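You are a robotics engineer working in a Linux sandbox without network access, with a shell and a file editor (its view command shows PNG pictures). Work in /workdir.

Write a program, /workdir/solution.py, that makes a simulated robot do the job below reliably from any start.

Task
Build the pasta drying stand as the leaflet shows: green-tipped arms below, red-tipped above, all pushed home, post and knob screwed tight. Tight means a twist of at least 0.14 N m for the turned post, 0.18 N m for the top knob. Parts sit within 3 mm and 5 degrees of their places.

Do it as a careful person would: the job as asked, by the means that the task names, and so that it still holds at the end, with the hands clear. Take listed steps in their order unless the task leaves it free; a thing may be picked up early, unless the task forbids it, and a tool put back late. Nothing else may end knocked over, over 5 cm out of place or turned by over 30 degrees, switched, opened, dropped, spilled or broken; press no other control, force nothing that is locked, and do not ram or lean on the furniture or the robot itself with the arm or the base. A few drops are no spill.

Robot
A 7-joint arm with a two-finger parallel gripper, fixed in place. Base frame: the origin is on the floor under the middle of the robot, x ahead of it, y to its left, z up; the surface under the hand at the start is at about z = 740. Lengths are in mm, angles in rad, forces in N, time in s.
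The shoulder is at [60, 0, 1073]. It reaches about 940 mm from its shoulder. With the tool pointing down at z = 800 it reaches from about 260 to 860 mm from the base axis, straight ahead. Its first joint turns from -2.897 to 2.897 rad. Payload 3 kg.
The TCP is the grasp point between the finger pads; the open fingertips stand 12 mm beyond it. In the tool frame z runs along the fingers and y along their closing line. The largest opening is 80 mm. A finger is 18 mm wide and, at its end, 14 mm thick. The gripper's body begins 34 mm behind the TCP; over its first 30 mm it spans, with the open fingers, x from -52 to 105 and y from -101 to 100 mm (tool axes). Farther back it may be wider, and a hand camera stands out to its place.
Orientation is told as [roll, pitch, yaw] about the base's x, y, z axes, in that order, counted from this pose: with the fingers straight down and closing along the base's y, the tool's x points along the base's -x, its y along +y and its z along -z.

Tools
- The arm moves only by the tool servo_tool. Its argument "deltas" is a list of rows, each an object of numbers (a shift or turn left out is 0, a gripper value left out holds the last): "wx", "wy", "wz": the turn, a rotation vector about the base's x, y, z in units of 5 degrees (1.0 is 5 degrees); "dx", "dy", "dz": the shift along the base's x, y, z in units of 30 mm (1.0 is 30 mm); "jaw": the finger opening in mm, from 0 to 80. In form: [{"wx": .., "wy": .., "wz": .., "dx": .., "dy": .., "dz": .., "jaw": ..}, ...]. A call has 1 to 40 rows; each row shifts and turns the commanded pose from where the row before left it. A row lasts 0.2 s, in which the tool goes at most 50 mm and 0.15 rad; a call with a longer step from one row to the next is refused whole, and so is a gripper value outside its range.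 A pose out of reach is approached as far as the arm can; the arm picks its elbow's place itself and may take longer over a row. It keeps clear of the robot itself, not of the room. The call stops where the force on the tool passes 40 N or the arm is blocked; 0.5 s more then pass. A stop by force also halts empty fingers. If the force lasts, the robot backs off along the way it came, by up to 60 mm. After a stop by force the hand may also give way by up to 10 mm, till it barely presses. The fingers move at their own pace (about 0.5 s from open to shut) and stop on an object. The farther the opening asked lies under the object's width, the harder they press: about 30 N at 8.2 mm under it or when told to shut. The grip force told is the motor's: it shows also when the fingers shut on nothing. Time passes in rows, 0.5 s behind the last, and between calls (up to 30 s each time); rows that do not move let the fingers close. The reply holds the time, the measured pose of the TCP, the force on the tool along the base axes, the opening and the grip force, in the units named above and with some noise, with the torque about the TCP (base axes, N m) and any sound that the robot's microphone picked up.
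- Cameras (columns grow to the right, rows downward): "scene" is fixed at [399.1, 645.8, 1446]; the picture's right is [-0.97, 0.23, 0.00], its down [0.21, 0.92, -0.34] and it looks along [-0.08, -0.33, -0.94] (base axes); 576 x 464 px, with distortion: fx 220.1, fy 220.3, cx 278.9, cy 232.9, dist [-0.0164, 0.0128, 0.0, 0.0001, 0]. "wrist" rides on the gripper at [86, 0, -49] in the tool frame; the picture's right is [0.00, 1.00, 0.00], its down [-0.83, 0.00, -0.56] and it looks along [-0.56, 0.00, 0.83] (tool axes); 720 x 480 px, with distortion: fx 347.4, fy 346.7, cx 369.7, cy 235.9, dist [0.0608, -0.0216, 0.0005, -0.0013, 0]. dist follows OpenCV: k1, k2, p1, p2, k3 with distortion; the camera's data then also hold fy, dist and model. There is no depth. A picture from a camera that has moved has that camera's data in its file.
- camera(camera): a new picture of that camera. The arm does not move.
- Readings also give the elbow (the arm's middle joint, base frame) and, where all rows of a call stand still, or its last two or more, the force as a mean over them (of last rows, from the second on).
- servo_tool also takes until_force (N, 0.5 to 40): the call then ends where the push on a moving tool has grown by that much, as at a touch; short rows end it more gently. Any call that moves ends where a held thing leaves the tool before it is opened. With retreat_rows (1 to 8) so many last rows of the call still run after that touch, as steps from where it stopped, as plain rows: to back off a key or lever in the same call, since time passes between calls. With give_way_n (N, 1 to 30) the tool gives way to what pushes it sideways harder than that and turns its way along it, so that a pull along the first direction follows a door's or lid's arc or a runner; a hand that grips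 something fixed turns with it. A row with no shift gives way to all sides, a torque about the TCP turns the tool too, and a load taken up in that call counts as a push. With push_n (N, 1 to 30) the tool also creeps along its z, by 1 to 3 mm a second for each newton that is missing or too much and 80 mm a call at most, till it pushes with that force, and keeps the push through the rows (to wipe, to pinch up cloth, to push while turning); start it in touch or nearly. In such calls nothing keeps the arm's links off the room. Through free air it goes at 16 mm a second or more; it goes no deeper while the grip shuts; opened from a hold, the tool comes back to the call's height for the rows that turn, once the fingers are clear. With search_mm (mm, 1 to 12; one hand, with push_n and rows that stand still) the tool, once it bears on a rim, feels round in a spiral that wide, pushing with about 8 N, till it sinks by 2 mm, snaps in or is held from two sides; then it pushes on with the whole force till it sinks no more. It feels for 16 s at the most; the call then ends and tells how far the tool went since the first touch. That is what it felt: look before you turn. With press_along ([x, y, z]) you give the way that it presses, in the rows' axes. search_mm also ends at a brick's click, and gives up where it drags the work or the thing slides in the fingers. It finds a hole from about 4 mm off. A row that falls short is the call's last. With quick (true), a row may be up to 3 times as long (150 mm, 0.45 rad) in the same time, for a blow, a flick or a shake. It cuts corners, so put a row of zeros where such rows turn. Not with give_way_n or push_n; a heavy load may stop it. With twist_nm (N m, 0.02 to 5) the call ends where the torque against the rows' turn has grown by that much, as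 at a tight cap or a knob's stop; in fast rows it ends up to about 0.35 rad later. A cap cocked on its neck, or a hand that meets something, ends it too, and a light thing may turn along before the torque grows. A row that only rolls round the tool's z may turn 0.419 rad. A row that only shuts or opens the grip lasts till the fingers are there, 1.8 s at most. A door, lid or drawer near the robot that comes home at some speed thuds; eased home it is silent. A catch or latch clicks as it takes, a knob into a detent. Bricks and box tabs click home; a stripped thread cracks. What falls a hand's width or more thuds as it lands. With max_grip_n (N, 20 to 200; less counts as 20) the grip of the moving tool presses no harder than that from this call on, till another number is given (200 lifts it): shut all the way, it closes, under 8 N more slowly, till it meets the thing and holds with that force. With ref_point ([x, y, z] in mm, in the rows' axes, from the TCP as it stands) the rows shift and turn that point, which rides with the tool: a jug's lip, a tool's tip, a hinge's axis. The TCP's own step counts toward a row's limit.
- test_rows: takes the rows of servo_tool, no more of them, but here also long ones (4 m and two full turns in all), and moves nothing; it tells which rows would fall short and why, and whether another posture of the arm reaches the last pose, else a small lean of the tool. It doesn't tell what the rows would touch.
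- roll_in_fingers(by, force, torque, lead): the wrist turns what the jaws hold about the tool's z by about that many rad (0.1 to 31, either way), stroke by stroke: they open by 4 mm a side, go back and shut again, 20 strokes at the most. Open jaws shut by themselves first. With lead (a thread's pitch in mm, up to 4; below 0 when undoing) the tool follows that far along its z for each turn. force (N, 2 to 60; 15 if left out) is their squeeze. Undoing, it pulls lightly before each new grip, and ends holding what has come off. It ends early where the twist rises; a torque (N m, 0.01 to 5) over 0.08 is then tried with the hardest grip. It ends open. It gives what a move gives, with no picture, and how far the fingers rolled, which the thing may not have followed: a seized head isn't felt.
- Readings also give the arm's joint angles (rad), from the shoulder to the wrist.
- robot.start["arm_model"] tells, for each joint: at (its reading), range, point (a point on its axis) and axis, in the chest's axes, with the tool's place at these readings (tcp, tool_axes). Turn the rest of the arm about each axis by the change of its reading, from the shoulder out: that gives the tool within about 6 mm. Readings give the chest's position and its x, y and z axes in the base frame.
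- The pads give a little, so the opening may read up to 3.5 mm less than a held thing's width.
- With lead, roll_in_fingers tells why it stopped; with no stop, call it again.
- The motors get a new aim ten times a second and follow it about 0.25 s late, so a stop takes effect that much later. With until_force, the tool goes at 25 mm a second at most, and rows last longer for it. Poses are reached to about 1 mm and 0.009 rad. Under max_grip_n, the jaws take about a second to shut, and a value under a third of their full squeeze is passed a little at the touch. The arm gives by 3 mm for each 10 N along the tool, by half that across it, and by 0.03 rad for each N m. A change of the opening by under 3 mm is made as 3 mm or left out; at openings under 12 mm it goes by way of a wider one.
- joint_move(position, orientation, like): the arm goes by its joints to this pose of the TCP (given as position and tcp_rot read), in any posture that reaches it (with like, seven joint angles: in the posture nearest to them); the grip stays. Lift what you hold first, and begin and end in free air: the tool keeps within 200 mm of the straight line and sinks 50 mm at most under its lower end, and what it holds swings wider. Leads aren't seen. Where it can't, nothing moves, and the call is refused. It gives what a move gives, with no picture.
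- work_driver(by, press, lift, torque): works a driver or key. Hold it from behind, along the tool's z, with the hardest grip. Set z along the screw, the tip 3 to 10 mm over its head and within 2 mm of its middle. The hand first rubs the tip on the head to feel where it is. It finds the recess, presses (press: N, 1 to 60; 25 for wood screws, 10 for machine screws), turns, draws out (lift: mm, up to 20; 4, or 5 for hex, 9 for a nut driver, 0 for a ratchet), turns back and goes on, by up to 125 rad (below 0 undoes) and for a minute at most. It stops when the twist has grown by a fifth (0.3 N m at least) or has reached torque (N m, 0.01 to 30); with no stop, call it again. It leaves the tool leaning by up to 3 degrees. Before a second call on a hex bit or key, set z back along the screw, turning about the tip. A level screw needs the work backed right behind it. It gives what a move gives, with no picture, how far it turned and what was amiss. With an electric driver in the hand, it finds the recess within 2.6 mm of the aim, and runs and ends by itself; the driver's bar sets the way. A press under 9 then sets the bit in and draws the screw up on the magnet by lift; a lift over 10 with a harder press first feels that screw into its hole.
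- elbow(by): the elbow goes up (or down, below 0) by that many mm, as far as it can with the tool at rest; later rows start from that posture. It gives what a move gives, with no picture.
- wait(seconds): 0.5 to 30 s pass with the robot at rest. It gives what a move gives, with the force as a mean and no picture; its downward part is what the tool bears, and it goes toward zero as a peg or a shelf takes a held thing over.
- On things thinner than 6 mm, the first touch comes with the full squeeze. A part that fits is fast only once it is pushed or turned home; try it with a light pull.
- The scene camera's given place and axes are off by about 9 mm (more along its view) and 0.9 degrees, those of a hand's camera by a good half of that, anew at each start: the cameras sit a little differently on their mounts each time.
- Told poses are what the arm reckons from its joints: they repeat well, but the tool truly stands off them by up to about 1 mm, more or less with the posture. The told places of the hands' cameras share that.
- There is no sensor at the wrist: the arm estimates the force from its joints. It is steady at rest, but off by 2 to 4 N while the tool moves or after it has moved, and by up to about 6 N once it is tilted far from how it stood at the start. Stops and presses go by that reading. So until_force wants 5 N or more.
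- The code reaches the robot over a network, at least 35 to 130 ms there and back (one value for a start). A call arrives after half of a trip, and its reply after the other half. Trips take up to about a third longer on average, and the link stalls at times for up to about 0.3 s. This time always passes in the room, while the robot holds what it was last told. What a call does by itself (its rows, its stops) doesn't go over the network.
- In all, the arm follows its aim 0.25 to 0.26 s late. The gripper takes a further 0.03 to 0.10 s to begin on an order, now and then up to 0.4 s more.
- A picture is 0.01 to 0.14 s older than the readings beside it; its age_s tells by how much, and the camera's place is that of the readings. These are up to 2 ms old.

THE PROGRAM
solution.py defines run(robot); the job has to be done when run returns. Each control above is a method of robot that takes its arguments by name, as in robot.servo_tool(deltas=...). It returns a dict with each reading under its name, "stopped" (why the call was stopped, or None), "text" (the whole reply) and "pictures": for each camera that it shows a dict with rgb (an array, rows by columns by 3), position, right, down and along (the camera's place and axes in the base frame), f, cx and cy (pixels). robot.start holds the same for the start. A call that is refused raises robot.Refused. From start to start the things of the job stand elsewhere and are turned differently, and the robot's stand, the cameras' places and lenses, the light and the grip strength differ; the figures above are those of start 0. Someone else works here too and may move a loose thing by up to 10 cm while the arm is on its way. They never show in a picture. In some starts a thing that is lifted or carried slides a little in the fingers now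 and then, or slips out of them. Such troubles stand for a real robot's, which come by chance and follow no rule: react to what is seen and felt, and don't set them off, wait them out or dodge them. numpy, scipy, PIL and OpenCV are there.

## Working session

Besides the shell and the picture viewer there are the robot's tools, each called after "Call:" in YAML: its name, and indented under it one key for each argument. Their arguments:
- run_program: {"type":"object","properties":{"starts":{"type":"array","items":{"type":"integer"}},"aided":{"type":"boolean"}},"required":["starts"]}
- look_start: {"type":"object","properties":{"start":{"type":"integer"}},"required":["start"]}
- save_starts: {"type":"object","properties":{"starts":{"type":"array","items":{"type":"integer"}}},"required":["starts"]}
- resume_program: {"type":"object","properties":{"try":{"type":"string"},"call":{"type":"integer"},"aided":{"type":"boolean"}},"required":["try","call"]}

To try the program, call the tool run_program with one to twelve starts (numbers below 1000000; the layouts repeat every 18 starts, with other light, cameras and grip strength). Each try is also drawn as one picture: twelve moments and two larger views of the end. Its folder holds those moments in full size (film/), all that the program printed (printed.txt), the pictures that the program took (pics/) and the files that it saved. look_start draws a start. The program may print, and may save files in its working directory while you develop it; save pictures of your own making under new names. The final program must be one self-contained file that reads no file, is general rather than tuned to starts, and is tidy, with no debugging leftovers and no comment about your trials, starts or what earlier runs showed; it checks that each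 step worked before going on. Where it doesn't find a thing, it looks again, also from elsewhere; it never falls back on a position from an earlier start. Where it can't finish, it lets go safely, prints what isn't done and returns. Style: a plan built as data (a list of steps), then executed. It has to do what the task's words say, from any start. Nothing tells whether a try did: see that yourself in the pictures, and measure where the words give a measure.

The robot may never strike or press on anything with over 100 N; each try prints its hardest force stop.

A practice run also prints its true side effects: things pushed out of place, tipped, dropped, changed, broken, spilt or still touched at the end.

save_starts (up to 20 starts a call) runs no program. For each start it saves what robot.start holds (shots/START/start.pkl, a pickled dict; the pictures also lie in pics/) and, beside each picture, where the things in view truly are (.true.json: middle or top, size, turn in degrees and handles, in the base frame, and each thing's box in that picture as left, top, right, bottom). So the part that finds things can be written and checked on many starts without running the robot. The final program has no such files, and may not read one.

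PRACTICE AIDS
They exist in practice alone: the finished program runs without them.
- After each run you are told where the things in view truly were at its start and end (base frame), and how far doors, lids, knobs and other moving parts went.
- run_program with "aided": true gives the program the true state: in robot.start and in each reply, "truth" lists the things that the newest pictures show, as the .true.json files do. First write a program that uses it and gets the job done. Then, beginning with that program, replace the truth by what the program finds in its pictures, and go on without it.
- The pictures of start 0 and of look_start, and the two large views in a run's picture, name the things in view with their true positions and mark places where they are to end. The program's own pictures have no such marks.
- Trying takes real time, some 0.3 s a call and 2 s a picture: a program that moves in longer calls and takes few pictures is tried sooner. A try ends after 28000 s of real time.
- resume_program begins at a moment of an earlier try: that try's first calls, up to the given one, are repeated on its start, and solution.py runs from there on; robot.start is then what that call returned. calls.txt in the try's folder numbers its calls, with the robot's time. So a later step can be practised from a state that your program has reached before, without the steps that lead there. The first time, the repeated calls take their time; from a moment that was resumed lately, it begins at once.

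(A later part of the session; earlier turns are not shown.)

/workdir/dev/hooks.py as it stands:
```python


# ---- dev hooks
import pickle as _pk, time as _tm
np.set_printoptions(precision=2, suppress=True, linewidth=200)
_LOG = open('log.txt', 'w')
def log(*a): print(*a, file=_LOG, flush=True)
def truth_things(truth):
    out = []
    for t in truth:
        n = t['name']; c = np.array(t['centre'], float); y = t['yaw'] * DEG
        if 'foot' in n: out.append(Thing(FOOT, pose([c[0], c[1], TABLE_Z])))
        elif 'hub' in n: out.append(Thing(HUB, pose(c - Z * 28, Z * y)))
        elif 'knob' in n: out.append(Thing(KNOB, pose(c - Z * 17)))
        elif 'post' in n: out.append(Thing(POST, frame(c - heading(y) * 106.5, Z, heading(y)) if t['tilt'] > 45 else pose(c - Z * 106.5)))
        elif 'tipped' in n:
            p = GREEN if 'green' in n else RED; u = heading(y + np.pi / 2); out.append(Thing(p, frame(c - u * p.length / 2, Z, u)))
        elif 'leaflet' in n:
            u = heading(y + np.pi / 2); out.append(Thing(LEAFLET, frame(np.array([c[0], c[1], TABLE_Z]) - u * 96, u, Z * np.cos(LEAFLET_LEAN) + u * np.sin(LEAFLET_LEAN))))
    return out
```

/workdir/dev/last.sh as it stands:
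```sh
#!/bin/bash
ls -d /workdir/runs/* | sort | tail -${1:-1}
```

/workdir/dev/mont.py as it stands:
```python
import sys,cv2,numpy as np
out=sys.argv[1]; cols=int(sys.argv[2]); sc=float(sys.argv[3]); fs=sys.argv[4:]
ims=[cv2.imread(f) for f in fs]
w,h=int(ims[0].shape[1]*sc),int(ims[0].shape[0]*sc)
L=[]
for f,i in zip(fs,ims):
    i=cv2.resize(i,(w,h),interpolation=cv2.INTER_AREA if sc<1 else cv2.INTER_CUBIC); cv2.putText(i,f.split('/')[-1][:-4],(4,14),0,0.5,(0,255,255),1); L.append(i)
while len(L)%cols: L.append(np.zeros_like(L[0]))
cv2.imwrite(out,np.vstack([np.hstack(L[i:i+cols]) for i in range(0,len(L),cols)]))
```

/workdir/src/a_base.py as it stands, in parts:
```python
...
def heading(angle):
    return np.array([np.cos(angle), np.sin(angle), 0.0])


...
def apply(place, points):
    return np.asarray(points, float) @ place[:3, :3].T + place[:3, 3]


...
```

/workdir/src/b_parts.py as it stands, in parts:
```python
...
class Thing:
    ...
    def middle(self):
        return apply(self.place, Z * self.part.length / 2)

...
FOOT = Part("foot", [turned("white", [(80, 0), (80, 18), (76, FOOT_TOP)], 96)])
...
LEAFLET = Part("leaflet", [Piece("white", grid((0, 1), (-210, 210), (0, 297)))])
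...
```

Call:
run_program:
  starts: [0,2,6,7,8,15,16,17]
  aided: true

```text
start 0: the program ran to its end; ended at 41 s after 29 calls; force stops 0; side effects: none; picture: runs/021_start0/film.png
truly, at the start (base frame, mm): marble foot middle [301.0, 513.0, 758.0], turned -36.0 degrees; arm hub middle [581.0, 514.0, 768.0], turned -119.0 degrees; long green-tipped arm middle [51.0, 819.0, 764.0], turned -45.0 degrees; long green-tipped arm middle [81.0, 789.0, 764.0], turned -45.0 degrees; long green-tipped arm middle [110.0, 759.0, 764.0], turned -45.0 degrees; long green-tipped arm middle [140.0, 730.0, 764.0], turned -45.0 degrees; short red-tipped arm middle [518.0, 352.0, 764.0], turned -45.0 degrees; short red-tipped arm middle [547.0, 322.0, 764.0], turned -45.0 degrees; short red-tipped arm middle [577.0, 293.0, 764.0], turned -45.0 degrees; short red-tipped arm middle [607.0, 263.0, 764.0], turned -45.0 degrees; turned post middle [117.0, 581.0, 758.0], turned -155.0 degrees; top knob middle [386.0, 687.0, 757.0], turned 18.0 degrees
truly, at the end (base frame, mm): marble foot middle [301.0, 513.0, 758.0], turned -36.0 degrees; arm hub middle [581.0, 514.0, 768.0], turned -119.0 degrees; long green-tipped arm middle [51.0, 819.0, 764.0], turned -45.0 degrees; long green-tipped arm middle [81.0, 789.0, 764.0], turned -45.0 degrees; long green-tipped arm middle [110.0, 759.0, 764.0], turned -45.0 degrees; long green-tipped arm middle [140.0, 730.0, 764.0], turned -45.0 degrees; short red-tipped arm middle [518.0, 352.0, 764.0], turned -45.0 degrees; short red-tipped arm middle [547.0, 322.0, 764.0], turned -45.0 degrees; short red-tipped arm middle [577.0, 293.0, 764.0], turned -45.0 degrees; short red-tipped arm middle [607.0,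 263.0, 764.0], turned -45.0 degrees; turned post middle [117.0, 581.0, 758.0], turned -155.0 degrees; top knob middle [386.0, 687.0, 757.0], turned 18.0 degrees; leaflet middle [552.0, 791.0, 873.0], turned -48.0 degrees

start 2: the program ran to its end; ended at 34 s after 29 calls; force stops 0; side effects: none; picture: runs/021_start2/film.png
truly, at the start (base frame, mm): marble foot middle [470.0, 500.0, 758.0], turned -43.0 degrees; arm hub middle [393.0, 333.0, 768.0], turned 11.0 degrees; long green-tipped arm middle [51.0, 819.0, 764.0], turned -45.0 degrees; long green-tipped arm middle [81.0, 789.0, 764.0], turned -45.0 degrees; long green-tipped arm middle [110.0, 759.0, 764.0], turned -45.0 degrees; long green-tipped arm middle [140.0, 730.0, 764.0], turned -45.0 degrees; short red-tipped arm middle [518.0, 352.0, 764.0], turned -45.0 degrees; short red-tipped arm middle [547.0, 322.0, 764.0], turned -45.0 degrees; short red-tipped arm middle [577.0, 293.0, 764.0], turned -45.0 degrees; short red-tipped arm middle [607.0, 263.0, 764.0], turned -45.0 degrees; turned post middle [280.0, 413.0, 758.0], turned 4.0 degrees; top knob middle [353.0, 601.0, 757.0], turned -153.0 degrees
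truly, at the end (base frame, mm): marble foot middle [470.0, 500.0, 758.0], turned -43.0 degrees; arm hub middle [393.0, 333.0, 768.0], turned 11.0 degrees; long green-tipped arm middle [51.0, 819.0, 764.0], turned -45.0 degrees; long green-tipped arm middle [81.0, 789.0, 764.0], turned -45.0 degrees; long green-tipped arm middle [110.0, 759.0, 764.0], turned -45.0 degrees; long green-tipped arm middle [140.0, 730.0, 764.0], turned -45.0 degrees; short red-tipped arm middle [518.0, 352.0, 764.0], turned -45.0 degrees; short red-tipped arm middle [547.0, 322.0, 764.0], turned -45.0 degrees; short red-tipped arm middle [577.0, 293.0, 764.0], turned -45.0 degrees; short red-tipped arm middle [607.0, 263.0, 764.0], turned -45.0 degrees; turned post middle [280.0, 413.0, 758.0], turned 4.0 degrees; top knob middle [353.0, 601.0, 757.0], turned -153.0 degrees; leaflet middle [564.0, 700.0, 873.0], turned -45.0 degrees

start 6: the program ran to its end; ended at 38 s after 29 calls; force stops 0; side effects: none; picture: runs/021_start6/film.png
truly, at the start (base frame, mm): marble foot middle [283.0, 510.0, 758.0], turned -45.0 degrees; arm hub middle [357.0, 684.0, 768.0], turned -9.0 degrees; long green-tipped arm middle [-20.0, 819.0, 764.0], turned -45.0 degrees; long green-tipped arm middle [10.0, 789.0, 764.0], turned -45.0 degrees; long green-tipped arm middle [39.0, 759.0, 764.0], turned -45.0 degrees; long green-tipped arm middle [69.0, 730.0, 764.0], turned -45.0 degrees; short red-tipped arm middle [447.0, 352.0, 764.0], turned -45.0 degrees; short red-tipped arm middle [477.0, 323.0, 764.0], turned -45.0 degrees; short red-tipped arm middle [506.0, 293.0, 764.0], turned -45.0 degrees; short red-tipped arm middle [536.0, 263.0, 764.0], turned -45.0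 degrees; turned post middle [132.0, 630.0, 758.0], turned -86.0 degrees; top knob middle [208.0, 739.0, 757.0], turned -95.0 degrees
truly, at the end (base frame, mm): marble foot middle [283.0, 510.0, 758.0], turned -45.0 degrees; arm hub middle [357.0, 684.0, 768.0], turned -9.0 degrees; long green-tipped arm middle [-20.0, 819.0, 764.0], turned -45.0 degrees; long green-tipped arm middle [10.0, 789.0, 764.0], turned -45.0 degrees; long green-tipped arm middle [39.0, 759.0, 764.0], turned -45.0 degrees; long green-tipped arm middle [69.0, 730.0, 764.0], turned -45.0 degrees; short red-tipped arm middle [447.0, 352.0, 764.0], turned -45.0 degrees; short red-tipped arm middle [477.0, 323.0, 764.0], turned -45.0 degrees; short red-tipped arm middle [506.0, 293.0, 764.0], turned -45.0 degrees; short red-tipped arm middle [536.0, 263.0, 764.0], turned -45.0 degrees; turned post middle [132.0, 630.0, 758.0], turned -86.0 degrees; top knob middle [208.0, 739.0, 757.0], turned -95.0 degrees; leaflet middle [504.0, 770.0, 873.0], turned -47.0 degrees

start 7: the program ran to its end; ended at 35 s after 29 calls; force stops 0; side effects: none; picture: runs/021_start7/film.png
truly, at the start (base frame, mm): marble foot middle [213.0, 412.0, 758.0], turned -61.0 degrees; arm hub middle [329.0, 552.0, 768.0], turned 21.0 degrees; long green-tipped arm middle [-20.0, 819.0, 764.0], turned -45.0 degrees; long green-tipped arm middle [10.0, 789.0, 764.0], turned -45.0 degrees; long green-tipped arm middle [39.0, 759.0, 764.0], turned -45.0 degrees; long green-tipped arm middle [69.0, 730.0, 764.0], turned -45.0 degrees; short red-tipped arm middle [447.0, 352.0, 764.0], turned -45.0 degrees; short red-tipped arm middle [477.0, 323.0, 764.0], turned -45.0 degrees; short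 red-tipped arm middle [506.0, 293.0, 764.0], turned -45.0 degrees; short red-tipped arm middle [536.0, 263.0, 764.0], turned -45.0 degrees; turned post middle [182.0, 712.0, 758.0], turned 67.0 degrees; top knob middle [283.0, 620.0, 757.0], turned 157.0 degrees; leaflet middle [432.0, 786.0, 873.0], turned -44.0 degrees
truly, at the end (base frame, mm): marble foot middle [213.0, 412.0, 758.0], turned -61.0 degrees; arm hub middle [329.0, 552.0, 768.0], turned 21.0 degrees; long green-tipped arm middle [-20.0, 819.0, 764.0], turned -45.0 degrees; long green-tipped arm middle [10.0, 789.0, 764.0], turned -45.0 degrees; long green-tipped arm middle [39.0, 759.0, 764.0], turned -45.0 degrees; long green-tipped arm middle [69.0, 730.0, 764.0], turned -45.0 degrees; short red-tipped arm middle [447.0, 352.0, 764.0], turned -45.0 degrees; short red-tipped arm middle [477.0, 323.0, 764.0], turned -45.0 degrees; short red-tipped arm middle [506.0, 293.0, 764.0], turned -45.0 degrees; short red-tipped arm middle [536.0, 263.0, 764.0], turned -45.0 degrees; turned post middle [182.0, 712.0, 758.0], turned 67.0 degrees; top knob middle [283.0, 620.0, 757.0], turned 157.0 degrees; leaflet middle [432.0, 786.0, 873.0], turned -44.0 degrees

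start 8: the program ran to its end; ended at 40 s after 30 calls; force stops 0; side effects: none; picture: runs/021_start8/film.png
truly, at the start (base frame, mm): marble foot middle [450.0, 328.0, 758.0], turned 142.0 degrees; arm hub middle [591.0, 153.0, 768.0], turned -8.0 degrees; long green-tipped arm middle [565.0, 643.0, 764.0], turned -90.0 degrees; long green-tipped arm middle [565.0, 601.0, 764.0], turned -90.0 degrees; long green-tipped arm middle [565.0, 559.0, 764.0], turned -90.0 degrees; long green-tipped arm middle [565.0, 517.0, 764.0], turned -90.0 degrees; short red-tipped arm middle [565.0, -17.0, 764.0], turned -90.0 degrees; short red-tipped arm middle [565.0, -59.0, 764.0], turned -90.0 degrees; short red-tipped arm middle [565.0, -101.0, 764.0], turned -90.0 degrees; short red-tipped arm middle [565.0, -143.0, 764.0], turned -90.0 degrees; turned post middle [653.0, 463.0, 758.0], turned 179.0 degrees; top knob middle [666.0, 80.0, 757.0], turned -18.0 degrees
truly, at the end (base frame, mm): marble foot middle [450.0, 328.0, 758.0], turned 142.0 degrees; arm hub middle [591.0, 153.0, 768.0], turned -8.0 degrees; long green-tipped arm middle [565.0, 643.0, 764.0], turned -90.0 degrees; long green-tipped arm middle [565.0, 601.0, 764.0], turned -90.0 degrees; long green-tipped arm middle [565.0, 559.0, 764.0], turned -90.0 degrees; long green-tipped arm middle [565.0, 517.0, 764.0], turned -90.0 degrees; short red-tipped arm middle [565.0, -17.0, 764.0], turned -90.0 degrees; short red-tipped arm middle [565.0, -59.0, 764.0], turned -90.0 degrees; short red-tipped arm middle [565.0, -101.0, 764.0], turned -90.0 degrees; short red-tipped arm middle [565.0, -143.0, 764.0], turned -90.0 degrees; top knob middle [666.0, 80.0, 757.0], turned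 -18.0 degrees; leaflet middle [886.0, 188.0, 873.0], turned -90.0 degrees

start 15: the program ran to its end; ended at 37 s after 29 calls; force stops 0; side effects: none; picture: runs/021_start15/film.png
truly, at the start (base frame, mm): marble foot middle [350.0, 525.0, 758.0], turned -115.0 degrees; arm hub middle [642.0, 180.0, 768.0], turned 5.0 degrees; long green-tipped arm middle [-20.0, 819.0, 764.0], turned -45.0 degrees; long green-tipped arm middle [10.0, 789.0, 764.0], turned -45.0 degrees; long green-tipped arm middle [39.0, 759.0, 764.0], turned -45.0 degrees; long green-tipped arm middle [69.0, 730.0, 764.0], turned -45.0 degrees; short red-tipped arm middle [447.0, 352.0, 764.0], turned -45.0 degrees; short red-tipped arm middle [477.0, 323.0, 764.0], turned -45.0 degrees; short red-tipped arm middle [506.0, 293.0, 764.0], turned -45.0 degrees; short red-tipped arm middle [536.0, 263.0, 764.0], turned -45.0 degrees; turned post middle [95.0, 545.0, 758.0], turned 56.0 degrees; top knob middle [493.0, 469.0, 757.0], turned 127.0 degrees; leaflet middle [503.0, 723.0, 873.0], turned -40.0 degrees
truly, at the end (base frame, mm): marble foot middle [350.0, 525.0, 758.0], turned -115.0 degrees; arm hub middle [642.0, 180.0, 768.0], turned 5.0 degrees; long green-tipped arm middle [-20.0, 819.0, 764.0], turned -45.0 degrees; long green-tipped arm middle [10.0, 789.0, 764.0], turned -45.0 degrees; long green-tipped arm middle [39.0, 759.0, 764.0], turned -45.0 degrees; long green-tipped arm middle [69.0, 730.0, 764.0], turned -45.0 degrees; short red-tipped arm middle [447.0, 352.0, 764.0], turned -45.0 degrees; short red-tipped arm middle [477.0, 323.0, 764.0], turned -45.0 degrees; short red-tipped arm middle [506.0, 293.0, 764.0], turned -45.0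 degrees; short red-tipped arm middle [536.0, 263.0, 764.0], turned -45.0 degrees; turned post middle [95.0, 545.0, 758.0], turned 56.0 degrees; top knob middle [493.0, 469.0, 757.0], turned 127.0 degrees; leaflet middle [503.0, 723.0, 873.0], turned -40.0 degrees

start 16: the program ran to its end; ended at 40 s after 31 calls; force stops 0; side effects: none; picture: runs/021_start16/film.png
truly, at the start (base frame, mm): marble foot middle [466.0, 109.0, 758.0], turned -151.0 degrees; arm hub middle [626.0, -54.0, 768.0], turned 170.0 degrees; long green-tipped arm middle [565.0, 543.0, 764.0], turned -90.0 degrees; long green-tipped arm middle [565.0, 501.0, 764.0], turned -90.0 degrees; long green-tipped arm middle [565.0, 459.0, 764.0], turned -90.0 degrees; long green-tipped arm middle [565.0, 417.0, 764.0], turned -90.0 degrees; short red-tipped arm middle [565.0, -117.0, 764.0], turned -90.0 degrees; short red-tipped arm middle [565.0, -159.0, 764.0], turned -90.0 degrees; short red-tipped arm middle [565.0, -201.0, 764.0], turned -90.0 degrees; short red-tipped arm middle [565.0, -243.0, 764.0], turned -90.0 degrees; turned post middle [629.0, 56.0, 758.0], turned -135.0 degrees; top knob middle [606.0, 324.0, 757.0], turned 43.0 degrees
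truly, at the end (base frame, mm): marble foot middle [466.0, 109.0, 758.0], turned -151.0 degrees; arm hub middle [626.0, -54.0, 768.0], turned 170.0 degrees; short red-tipped arm middle [565.0, -117.0, 764.0], turned -90.0 degrees; short red-tipped arm middle [565.0, -159.0, 764.0], turned -90.0 degrees; short red-tipped arm middle [565.0, -201.0, 764.0], turned -90.0 degrees; short red-tipped arm middle [565.0, -243.0, 764.0], turned -90.0 degrees; turned post middle [629.0, 56.0, 758.0], turned -135.0 degrees; top knob middle [606.0, 324.0, 757.0], turned 43.0 degrees; leaflet middle [899.0, 192.0, 873.0], turned -96.0 degrees

start 17: the program ran to its end; ended at 35 s after 29 calls; force stops 0; side effects: none; picture: runs/021_start17/film.png
truly, at the start (base frame, mm): marble foot middle [288.0, 380.0, 758.0], turned -90.0 degrees; arm hub middle [575.0, 372.0, 768.0], turned -98.0 degrees; long green-tipped arm middle [86.0, 713.0, 764.0], turned -45.0 degrees; long green-tipped arm middle [116.0, 683.0, 764.0], turned -45.0 degrees; long green-tipped arm middle [146.0, 653.0, 764.0], turned -45.0 degrees; long green-tipped arm middle [175.0, 624.0, 764.0], turned -45.0 degrees; short red-tipped arm middle [553.0, 246.0, 764.0], turned -45.0 degrees; short red-tipped arm middle [583.0, 216.0, 764.0], turned -45.0 degrees; short red-tipped arm middle [612.0, 187.0, 764.0], turned -45.0 degrees; short red-tipped arm middle [642.0, 157.0, 764.0], turned -45.0 degrees; turned post middle [-9.0, 748.0, 758.0], turned 76.0 degrees; top knob middle [326.0, 549.0, 757.0], turned -126.0 degrees; leaflet middle [615.0, 645.0, 873.0], turned -53.0 degrees
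truly, at the end (base frame, mm): marble foot middle [288.0, 380.0, 758.0], turned -90.0 degrees; arm hub middle [575.0, 372.0, 768.0], turned -98.0 degrees; long green-tipped arm middle [86.0, 713.0, 764.0], turned -45.0 degrees; long green-tipped arm middle [116.0, 683.0, 764.0], turned -45.0 degrees; long green-tipped arm middle [146.0, 653.0, 764.0], turned -45.0 degrees; long green-tipped arm middle [175.0, 624.0, 764.0], turned -45.0 degrees; short red-tipped arm middle [553.0, 246.0, 764.0], turned -45.0 degrees; short red-tipped arm middle [583.0, 216.0, 764.0], turned -45.0 degrees; short red-tipped arm middle [612.0, 187.0, 764.0], turned -45.0 degrees; short red-tipped arm middle [642.0, 157.0, 764.0], turned -45.0 degrees; turned post middle [-9.0, 748.0, 758.0], turned 76.0 degrees; top knob middle [326.0, 549.0, 757.0], turned -126.0 degrees; leaflet middle [615.0, 645.0, 873.0], turned -53.0 degrees
```

```bash
cd /workdir && cat $(dev/last.sh)/log.txt; grep SETBACK $(dev/last.sh 8 | sed 's/$/\/log.txt/'); python3 dev/mont.py dev/m.png 4 0.62 $(ls runs/021_start6/pics/*wrist.png | tail -14)
```

```text
survey 0 [ 0.09 -0.12  0.    1.89 -0.    1.62  0.  ] err [ 0.29  0.16 -0.3 ] cpu 0.00 0.00 2.5
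survey 0 [ 0.79 -0.12  0.    1.89 -0.    1.62  0.  ] err [ 1.06 -0.92 -0.4 ] cpu 0.00 0.00 5.2
survey 0 [ 1.48 -0.12  0.    1.89 -0.    1.62  0.  ] err [ 0.24  0.51 -0.1 ] cpu 0.00 0.00 7.9
['foot', 'hub', 'green-tipped arm', 'green-tipped arm', 'green-tipped arm', 'green-tipped arm', 'red-tipped arm', 'red-tipped arm', 'red-tipped arm', 'red-tipped arm', 'post', 'knob']
foot 0 [ 0.74  0.19  0.    2.35 -0.    0.6   1.79] err [-0.48 -0.22  0.1 ] cpu 0.01 0.01 11.1
foot 0 [ 0.96 -0.36  0.    2.56 -0.    0.94  1.83] err [-0.37 -0.24  0.1 ] cpu 0.01 0.01 12.8
foot 0 [ 0.97 -0.34  0.    2.54 -0.    0.94  0.27] err [-0.13  0.18 -0.1 ] cpu 0.01 0.01 15.8
foot 0 [ 0.69  0.13  0.    2.44 -0.    0.58 -0.18] err [ 0.43 -0.09 -0.2 ] cpu 0.01 0.01 17.4
foot 0 [ 0.56  0.14  0.    1.99 -0.    1.01 -2.41] err [-0.42 -0.23  0.4 ] cpu 0.01 0.02 21.2
foot 0 [ 0.67  0.22  0.    2.31 -0.    0.62 -2.47] err [ 0.    0.57 -0.5 ] cpu 0.01 0.01 22.6
post 0 [ 0.66  0.93  0.    1.22 -0.    0.99  0.68] err [ 0.   -0.09 -0.3 ] cpu 0.04 0.02 27.7
hub 4 [ 0.28  0.33  0.    2.21 -0.    0.6   0.42] err [ 0.  -0.8  0.2] cpu 0.02 0.01 30.1
knob 4 [ 0.13  0.5   0.    1.99 -0.    0.66  0.13] err [0.1 0.1 0. ] cpu 0.02 0.01 31.4
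green-tipped arm 4 [ 0.87  1.11  0.02  0.91  0.07  1.04 -2.3 ] err [-0.8   0.17  0.17] cpu 0.03 0.02 35.5
red-tipped arm 0 [-0.03  0.3   0.    2.31 -0.    0.53 -3.17] err [-0.3  0.3 -0.5] cpu 0.02 0.02 40.3
```

View /workdir/dev/m.png

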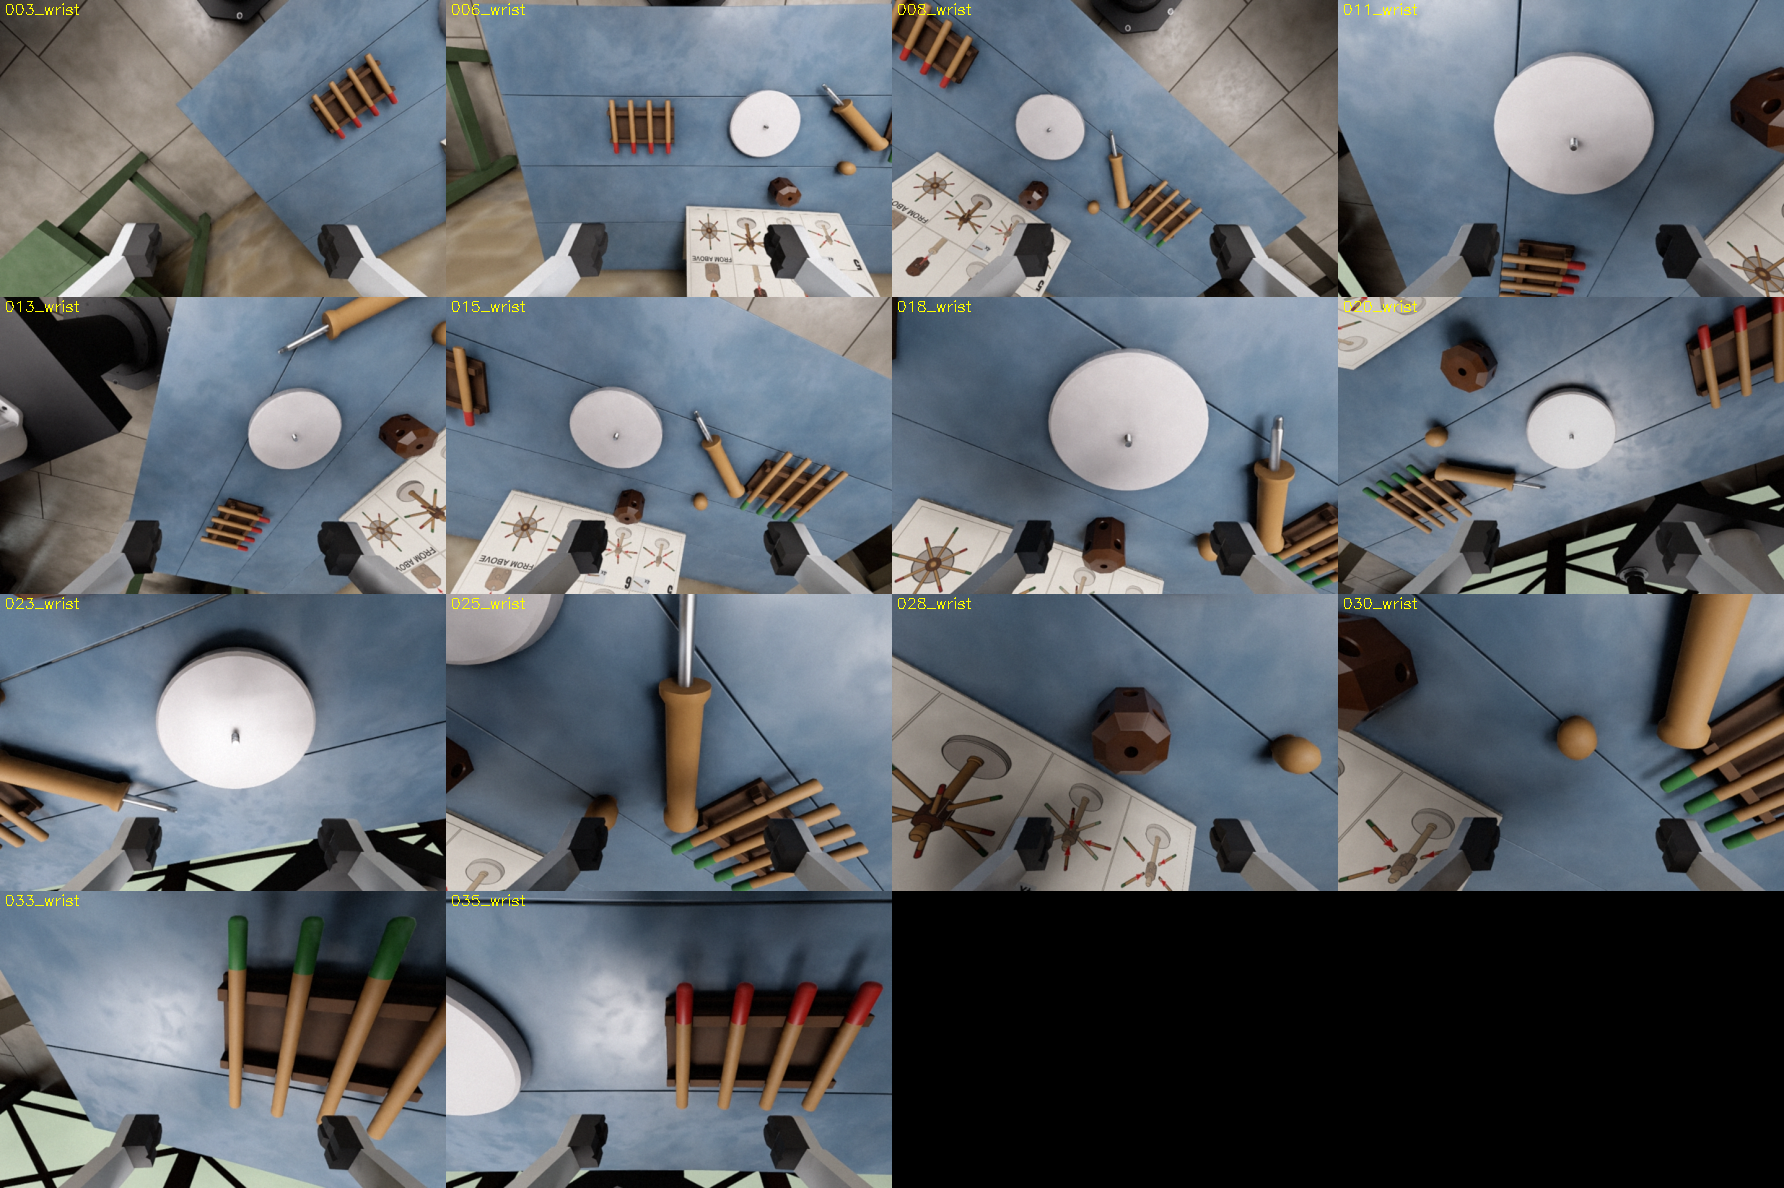

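```bash
cd /workdir && cat > dev/env.py <<'EOF'
import glob, os, pickle, sys
_src=''.join(open(f).read() for f in sorted(glob.glob('/workdir/src/*.py')))
exec(compile(_src,'src','exec'))
exec(open('/workdir/dev/hooks.py').read().replace("open('log.txt', 'w')","sys.stdout"))
DATA={int(d.split('start')[1].split('/')[0]):d for d in sorted(glob.glob('/workdir/runs/02[12]_start*/data.pkl'))}
def load(s): return pickle.load(open(DATA[s],'rb'))
def montage(ims,cols,out='/workdir/dev/m.png',sc=1):
    ims=[cv2.resize(i,None,fx=sc,fy=sc,interpolation=cv2.INTER_AREA if sc<1 else cv2.INTER_CUBIC) if sc!=1 else i for i in ims]
    h=max(i.shape[0] for i in ims); w=max(i.shape[1] for i in ims)
    ims=[np.pad(i,((0,h-i.shape[0]),(0,w-i.shape[1]),(0,0))) for i in ims]
    while len(ims)%cols: ims.append(np.zeros_like(ims[0]))
    cv2.imwrite(out,np.vstack([np.hstack(ims[i:i+cols]) for i in range(0,len(ims),cols)])[...,::-1])
EOF
cat > dev/col.py <<'EOF'
exec(open('/workdir/dev/env.py').read())
def proj(pic,P):
    R=np.array([pic['right'],pic['down'],pic['along']]); c=(P-pic['position'])@R.T
    if (c[:,2]<5).any() or (np.abs(c[:,:2]/c[:,2:])>1.3).any(): return None
    K=np.array([[pic['f'],0,pic['cx']],[0,pic['fy'],pic['cy']],[0,0,1]])
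    return cv2.projectPoints(c,np.zeros(3),np.zeros(3),K,pic['dist'])[0][:,0]
ims=[]
for s in DATA:
    shots,truth=load(s); things=truth_things(truth); px={}
    for sh in shots:
        rgb=cv2.blur(sh['pic']['rgb'],(3,3)).astype(float); allm=np.zeros((480,720),np.uint8)
        for t in things:
            if t.part is LEAFLET: continue
            for pc in t.part.pieces:
                uv=proj(sh['pic'],apply(t.place,pc.points))
                if uv is None: continue
                m=np.zeros((480,720),np.uint8); cv2.fillConvexPoly(m,cv2.convexHull(uv.astype(np.int32)),1); allm|=m
                k=int(norm(proj(sh['pic'],t.middle[None])[0]-proj(sh['pic'],t.middle[None]+sh['pic']['right']*5)[0]))*2+1 if proj(sh['pic'],t.middle[None]+sh['pic']['right']*5) is not None and proj(sh['pic'],t.middle[None]) is not None else 9
                m=cv2.erode(m,np.ones((min(k,9)if pc.material in('green','red') else k,)*2)); m[350:]=0
                px.setdefault(pc.material,[]).append(rgb[m>0])
        if sh['tag']=='foot':
            f=next(t for t in things if t.part is FOOT); uv=proj(sh['pic'],apply(f.place,np.array([heading(a)*100 for a in np.arange(0,6.28,.1)])))
            if uv is not None:
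                uv=uv[(uv[:,0]>0)&(uv[:,0]<719)&(uv[:,1]>0)&(uv[:,1]<350)].astype(int); px.setdefault('table',[]).append(rgb[uv[:,1],uv[:,0]])
    im=np.full((400,400,3),255,np.uint8); line=f'{s:2d}'
    for m,col in (('white',(120,120,120)),('table',(0,0,255)),('wood',(255,160,0)),('dark',(60,20,0)),('green',(0,180,0)),('red',(255,0,0))):
        p=np.vstack(px[m]); L=np.log(p+8); a=L[:,0]-L[:,1]; b=L[:,2]-L[:,1]
        line+=f' | {m[:2]} {np.median(a):.2f} {np.median(b):.2f} v{np.percentile(p.max(1),10):.0f}-{np.percentile(p.max(1),90):.0f}'
        for i in np.random.choice(len(p),600): cv2.circle(im,(int(150+a[i]*130),int(120-b[i]*200)),0,col)
    cv2.line(im,(150,0),(150,400),(200,200,200)); cv2.line(im,(0,120),(400,120),(200,200,200)); ims.append(im); print(line)
montage(ims,4)
EOF
python3 dev/col.py
```

```text
 0 | wh 0.01 -0.00 v152-208 | ta -0.19 0.14 v95-154 | wo 0.27 -0.45 v95-187 | da 0.44 -0.26 v19-80 | gr -0.65 -0.60 v30-87 | re 1.24 -0.09 v72-157
15 | wh 0.00 -0.01 v214-255 | ta -0.18 0.10 v124-216 | wo 0.23 -0.43 v121-228 | da 0.19 -0.11 v30-180 | gr -0.57 -0.65 v73-117 | re 1.10 -0.15 v98-205
16 | wh 0.02 -0.01 v166-206 | ta -0.17 0.13 v98-188 | wo 0.31 -0.51 v68-166 | da 0.42 -0.21 v16-85 | gr -0.57 -0.55 v51-106 | re 1.11 -0.08 v41-141
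17 | wh 0.02 -0.04 v157-219 | ta -0.20 0.11 v88-154 | wo 0.29 -0.50 v76-166 | da 0.31 -0.23 v16-99 | gr -0.66 -0.69 v31-90 | re 1.15 -0.15 v25-174
 2 | wh -0.00 0.02 v220-255 | ta -0.21 0.17 v133-227 | wo 0.23 -0.35 v66-213 | da 0.33 -0.12 v20-116 | gr -0.58 -0.49 v56-116 | re 0.99 -0.02 v47-193
 6 | wh 0.03 0.01 v141-235 | ta -0.13 0.12 v101-203 | wo 0.31 -0.43 v56-186 | da 0.36 -0.17 v26-104 | gr -0.22 0.11 v45-115 | re 0.29 0.09 v38-134
 7 | wh 0.02 -0.01 v160-210 | ta -0.11 0.09 v102-185 | wo 0.31 -0.49 v47-166 | da 0.39 -0.25 v13-89 | gr -0.54 -0.59 v55-125 | re 1.15 -0.10 v56-140
 8 | wh -0.01 0.00 v129-247 | ta -0.15 0.10 v103-218 | wo 0.27 -0.42 v27-161 | da 0.37 -0.27 v20-103 | gr -0.25 0.09 v25-121 | re 0.27 0.00 v7-132
```

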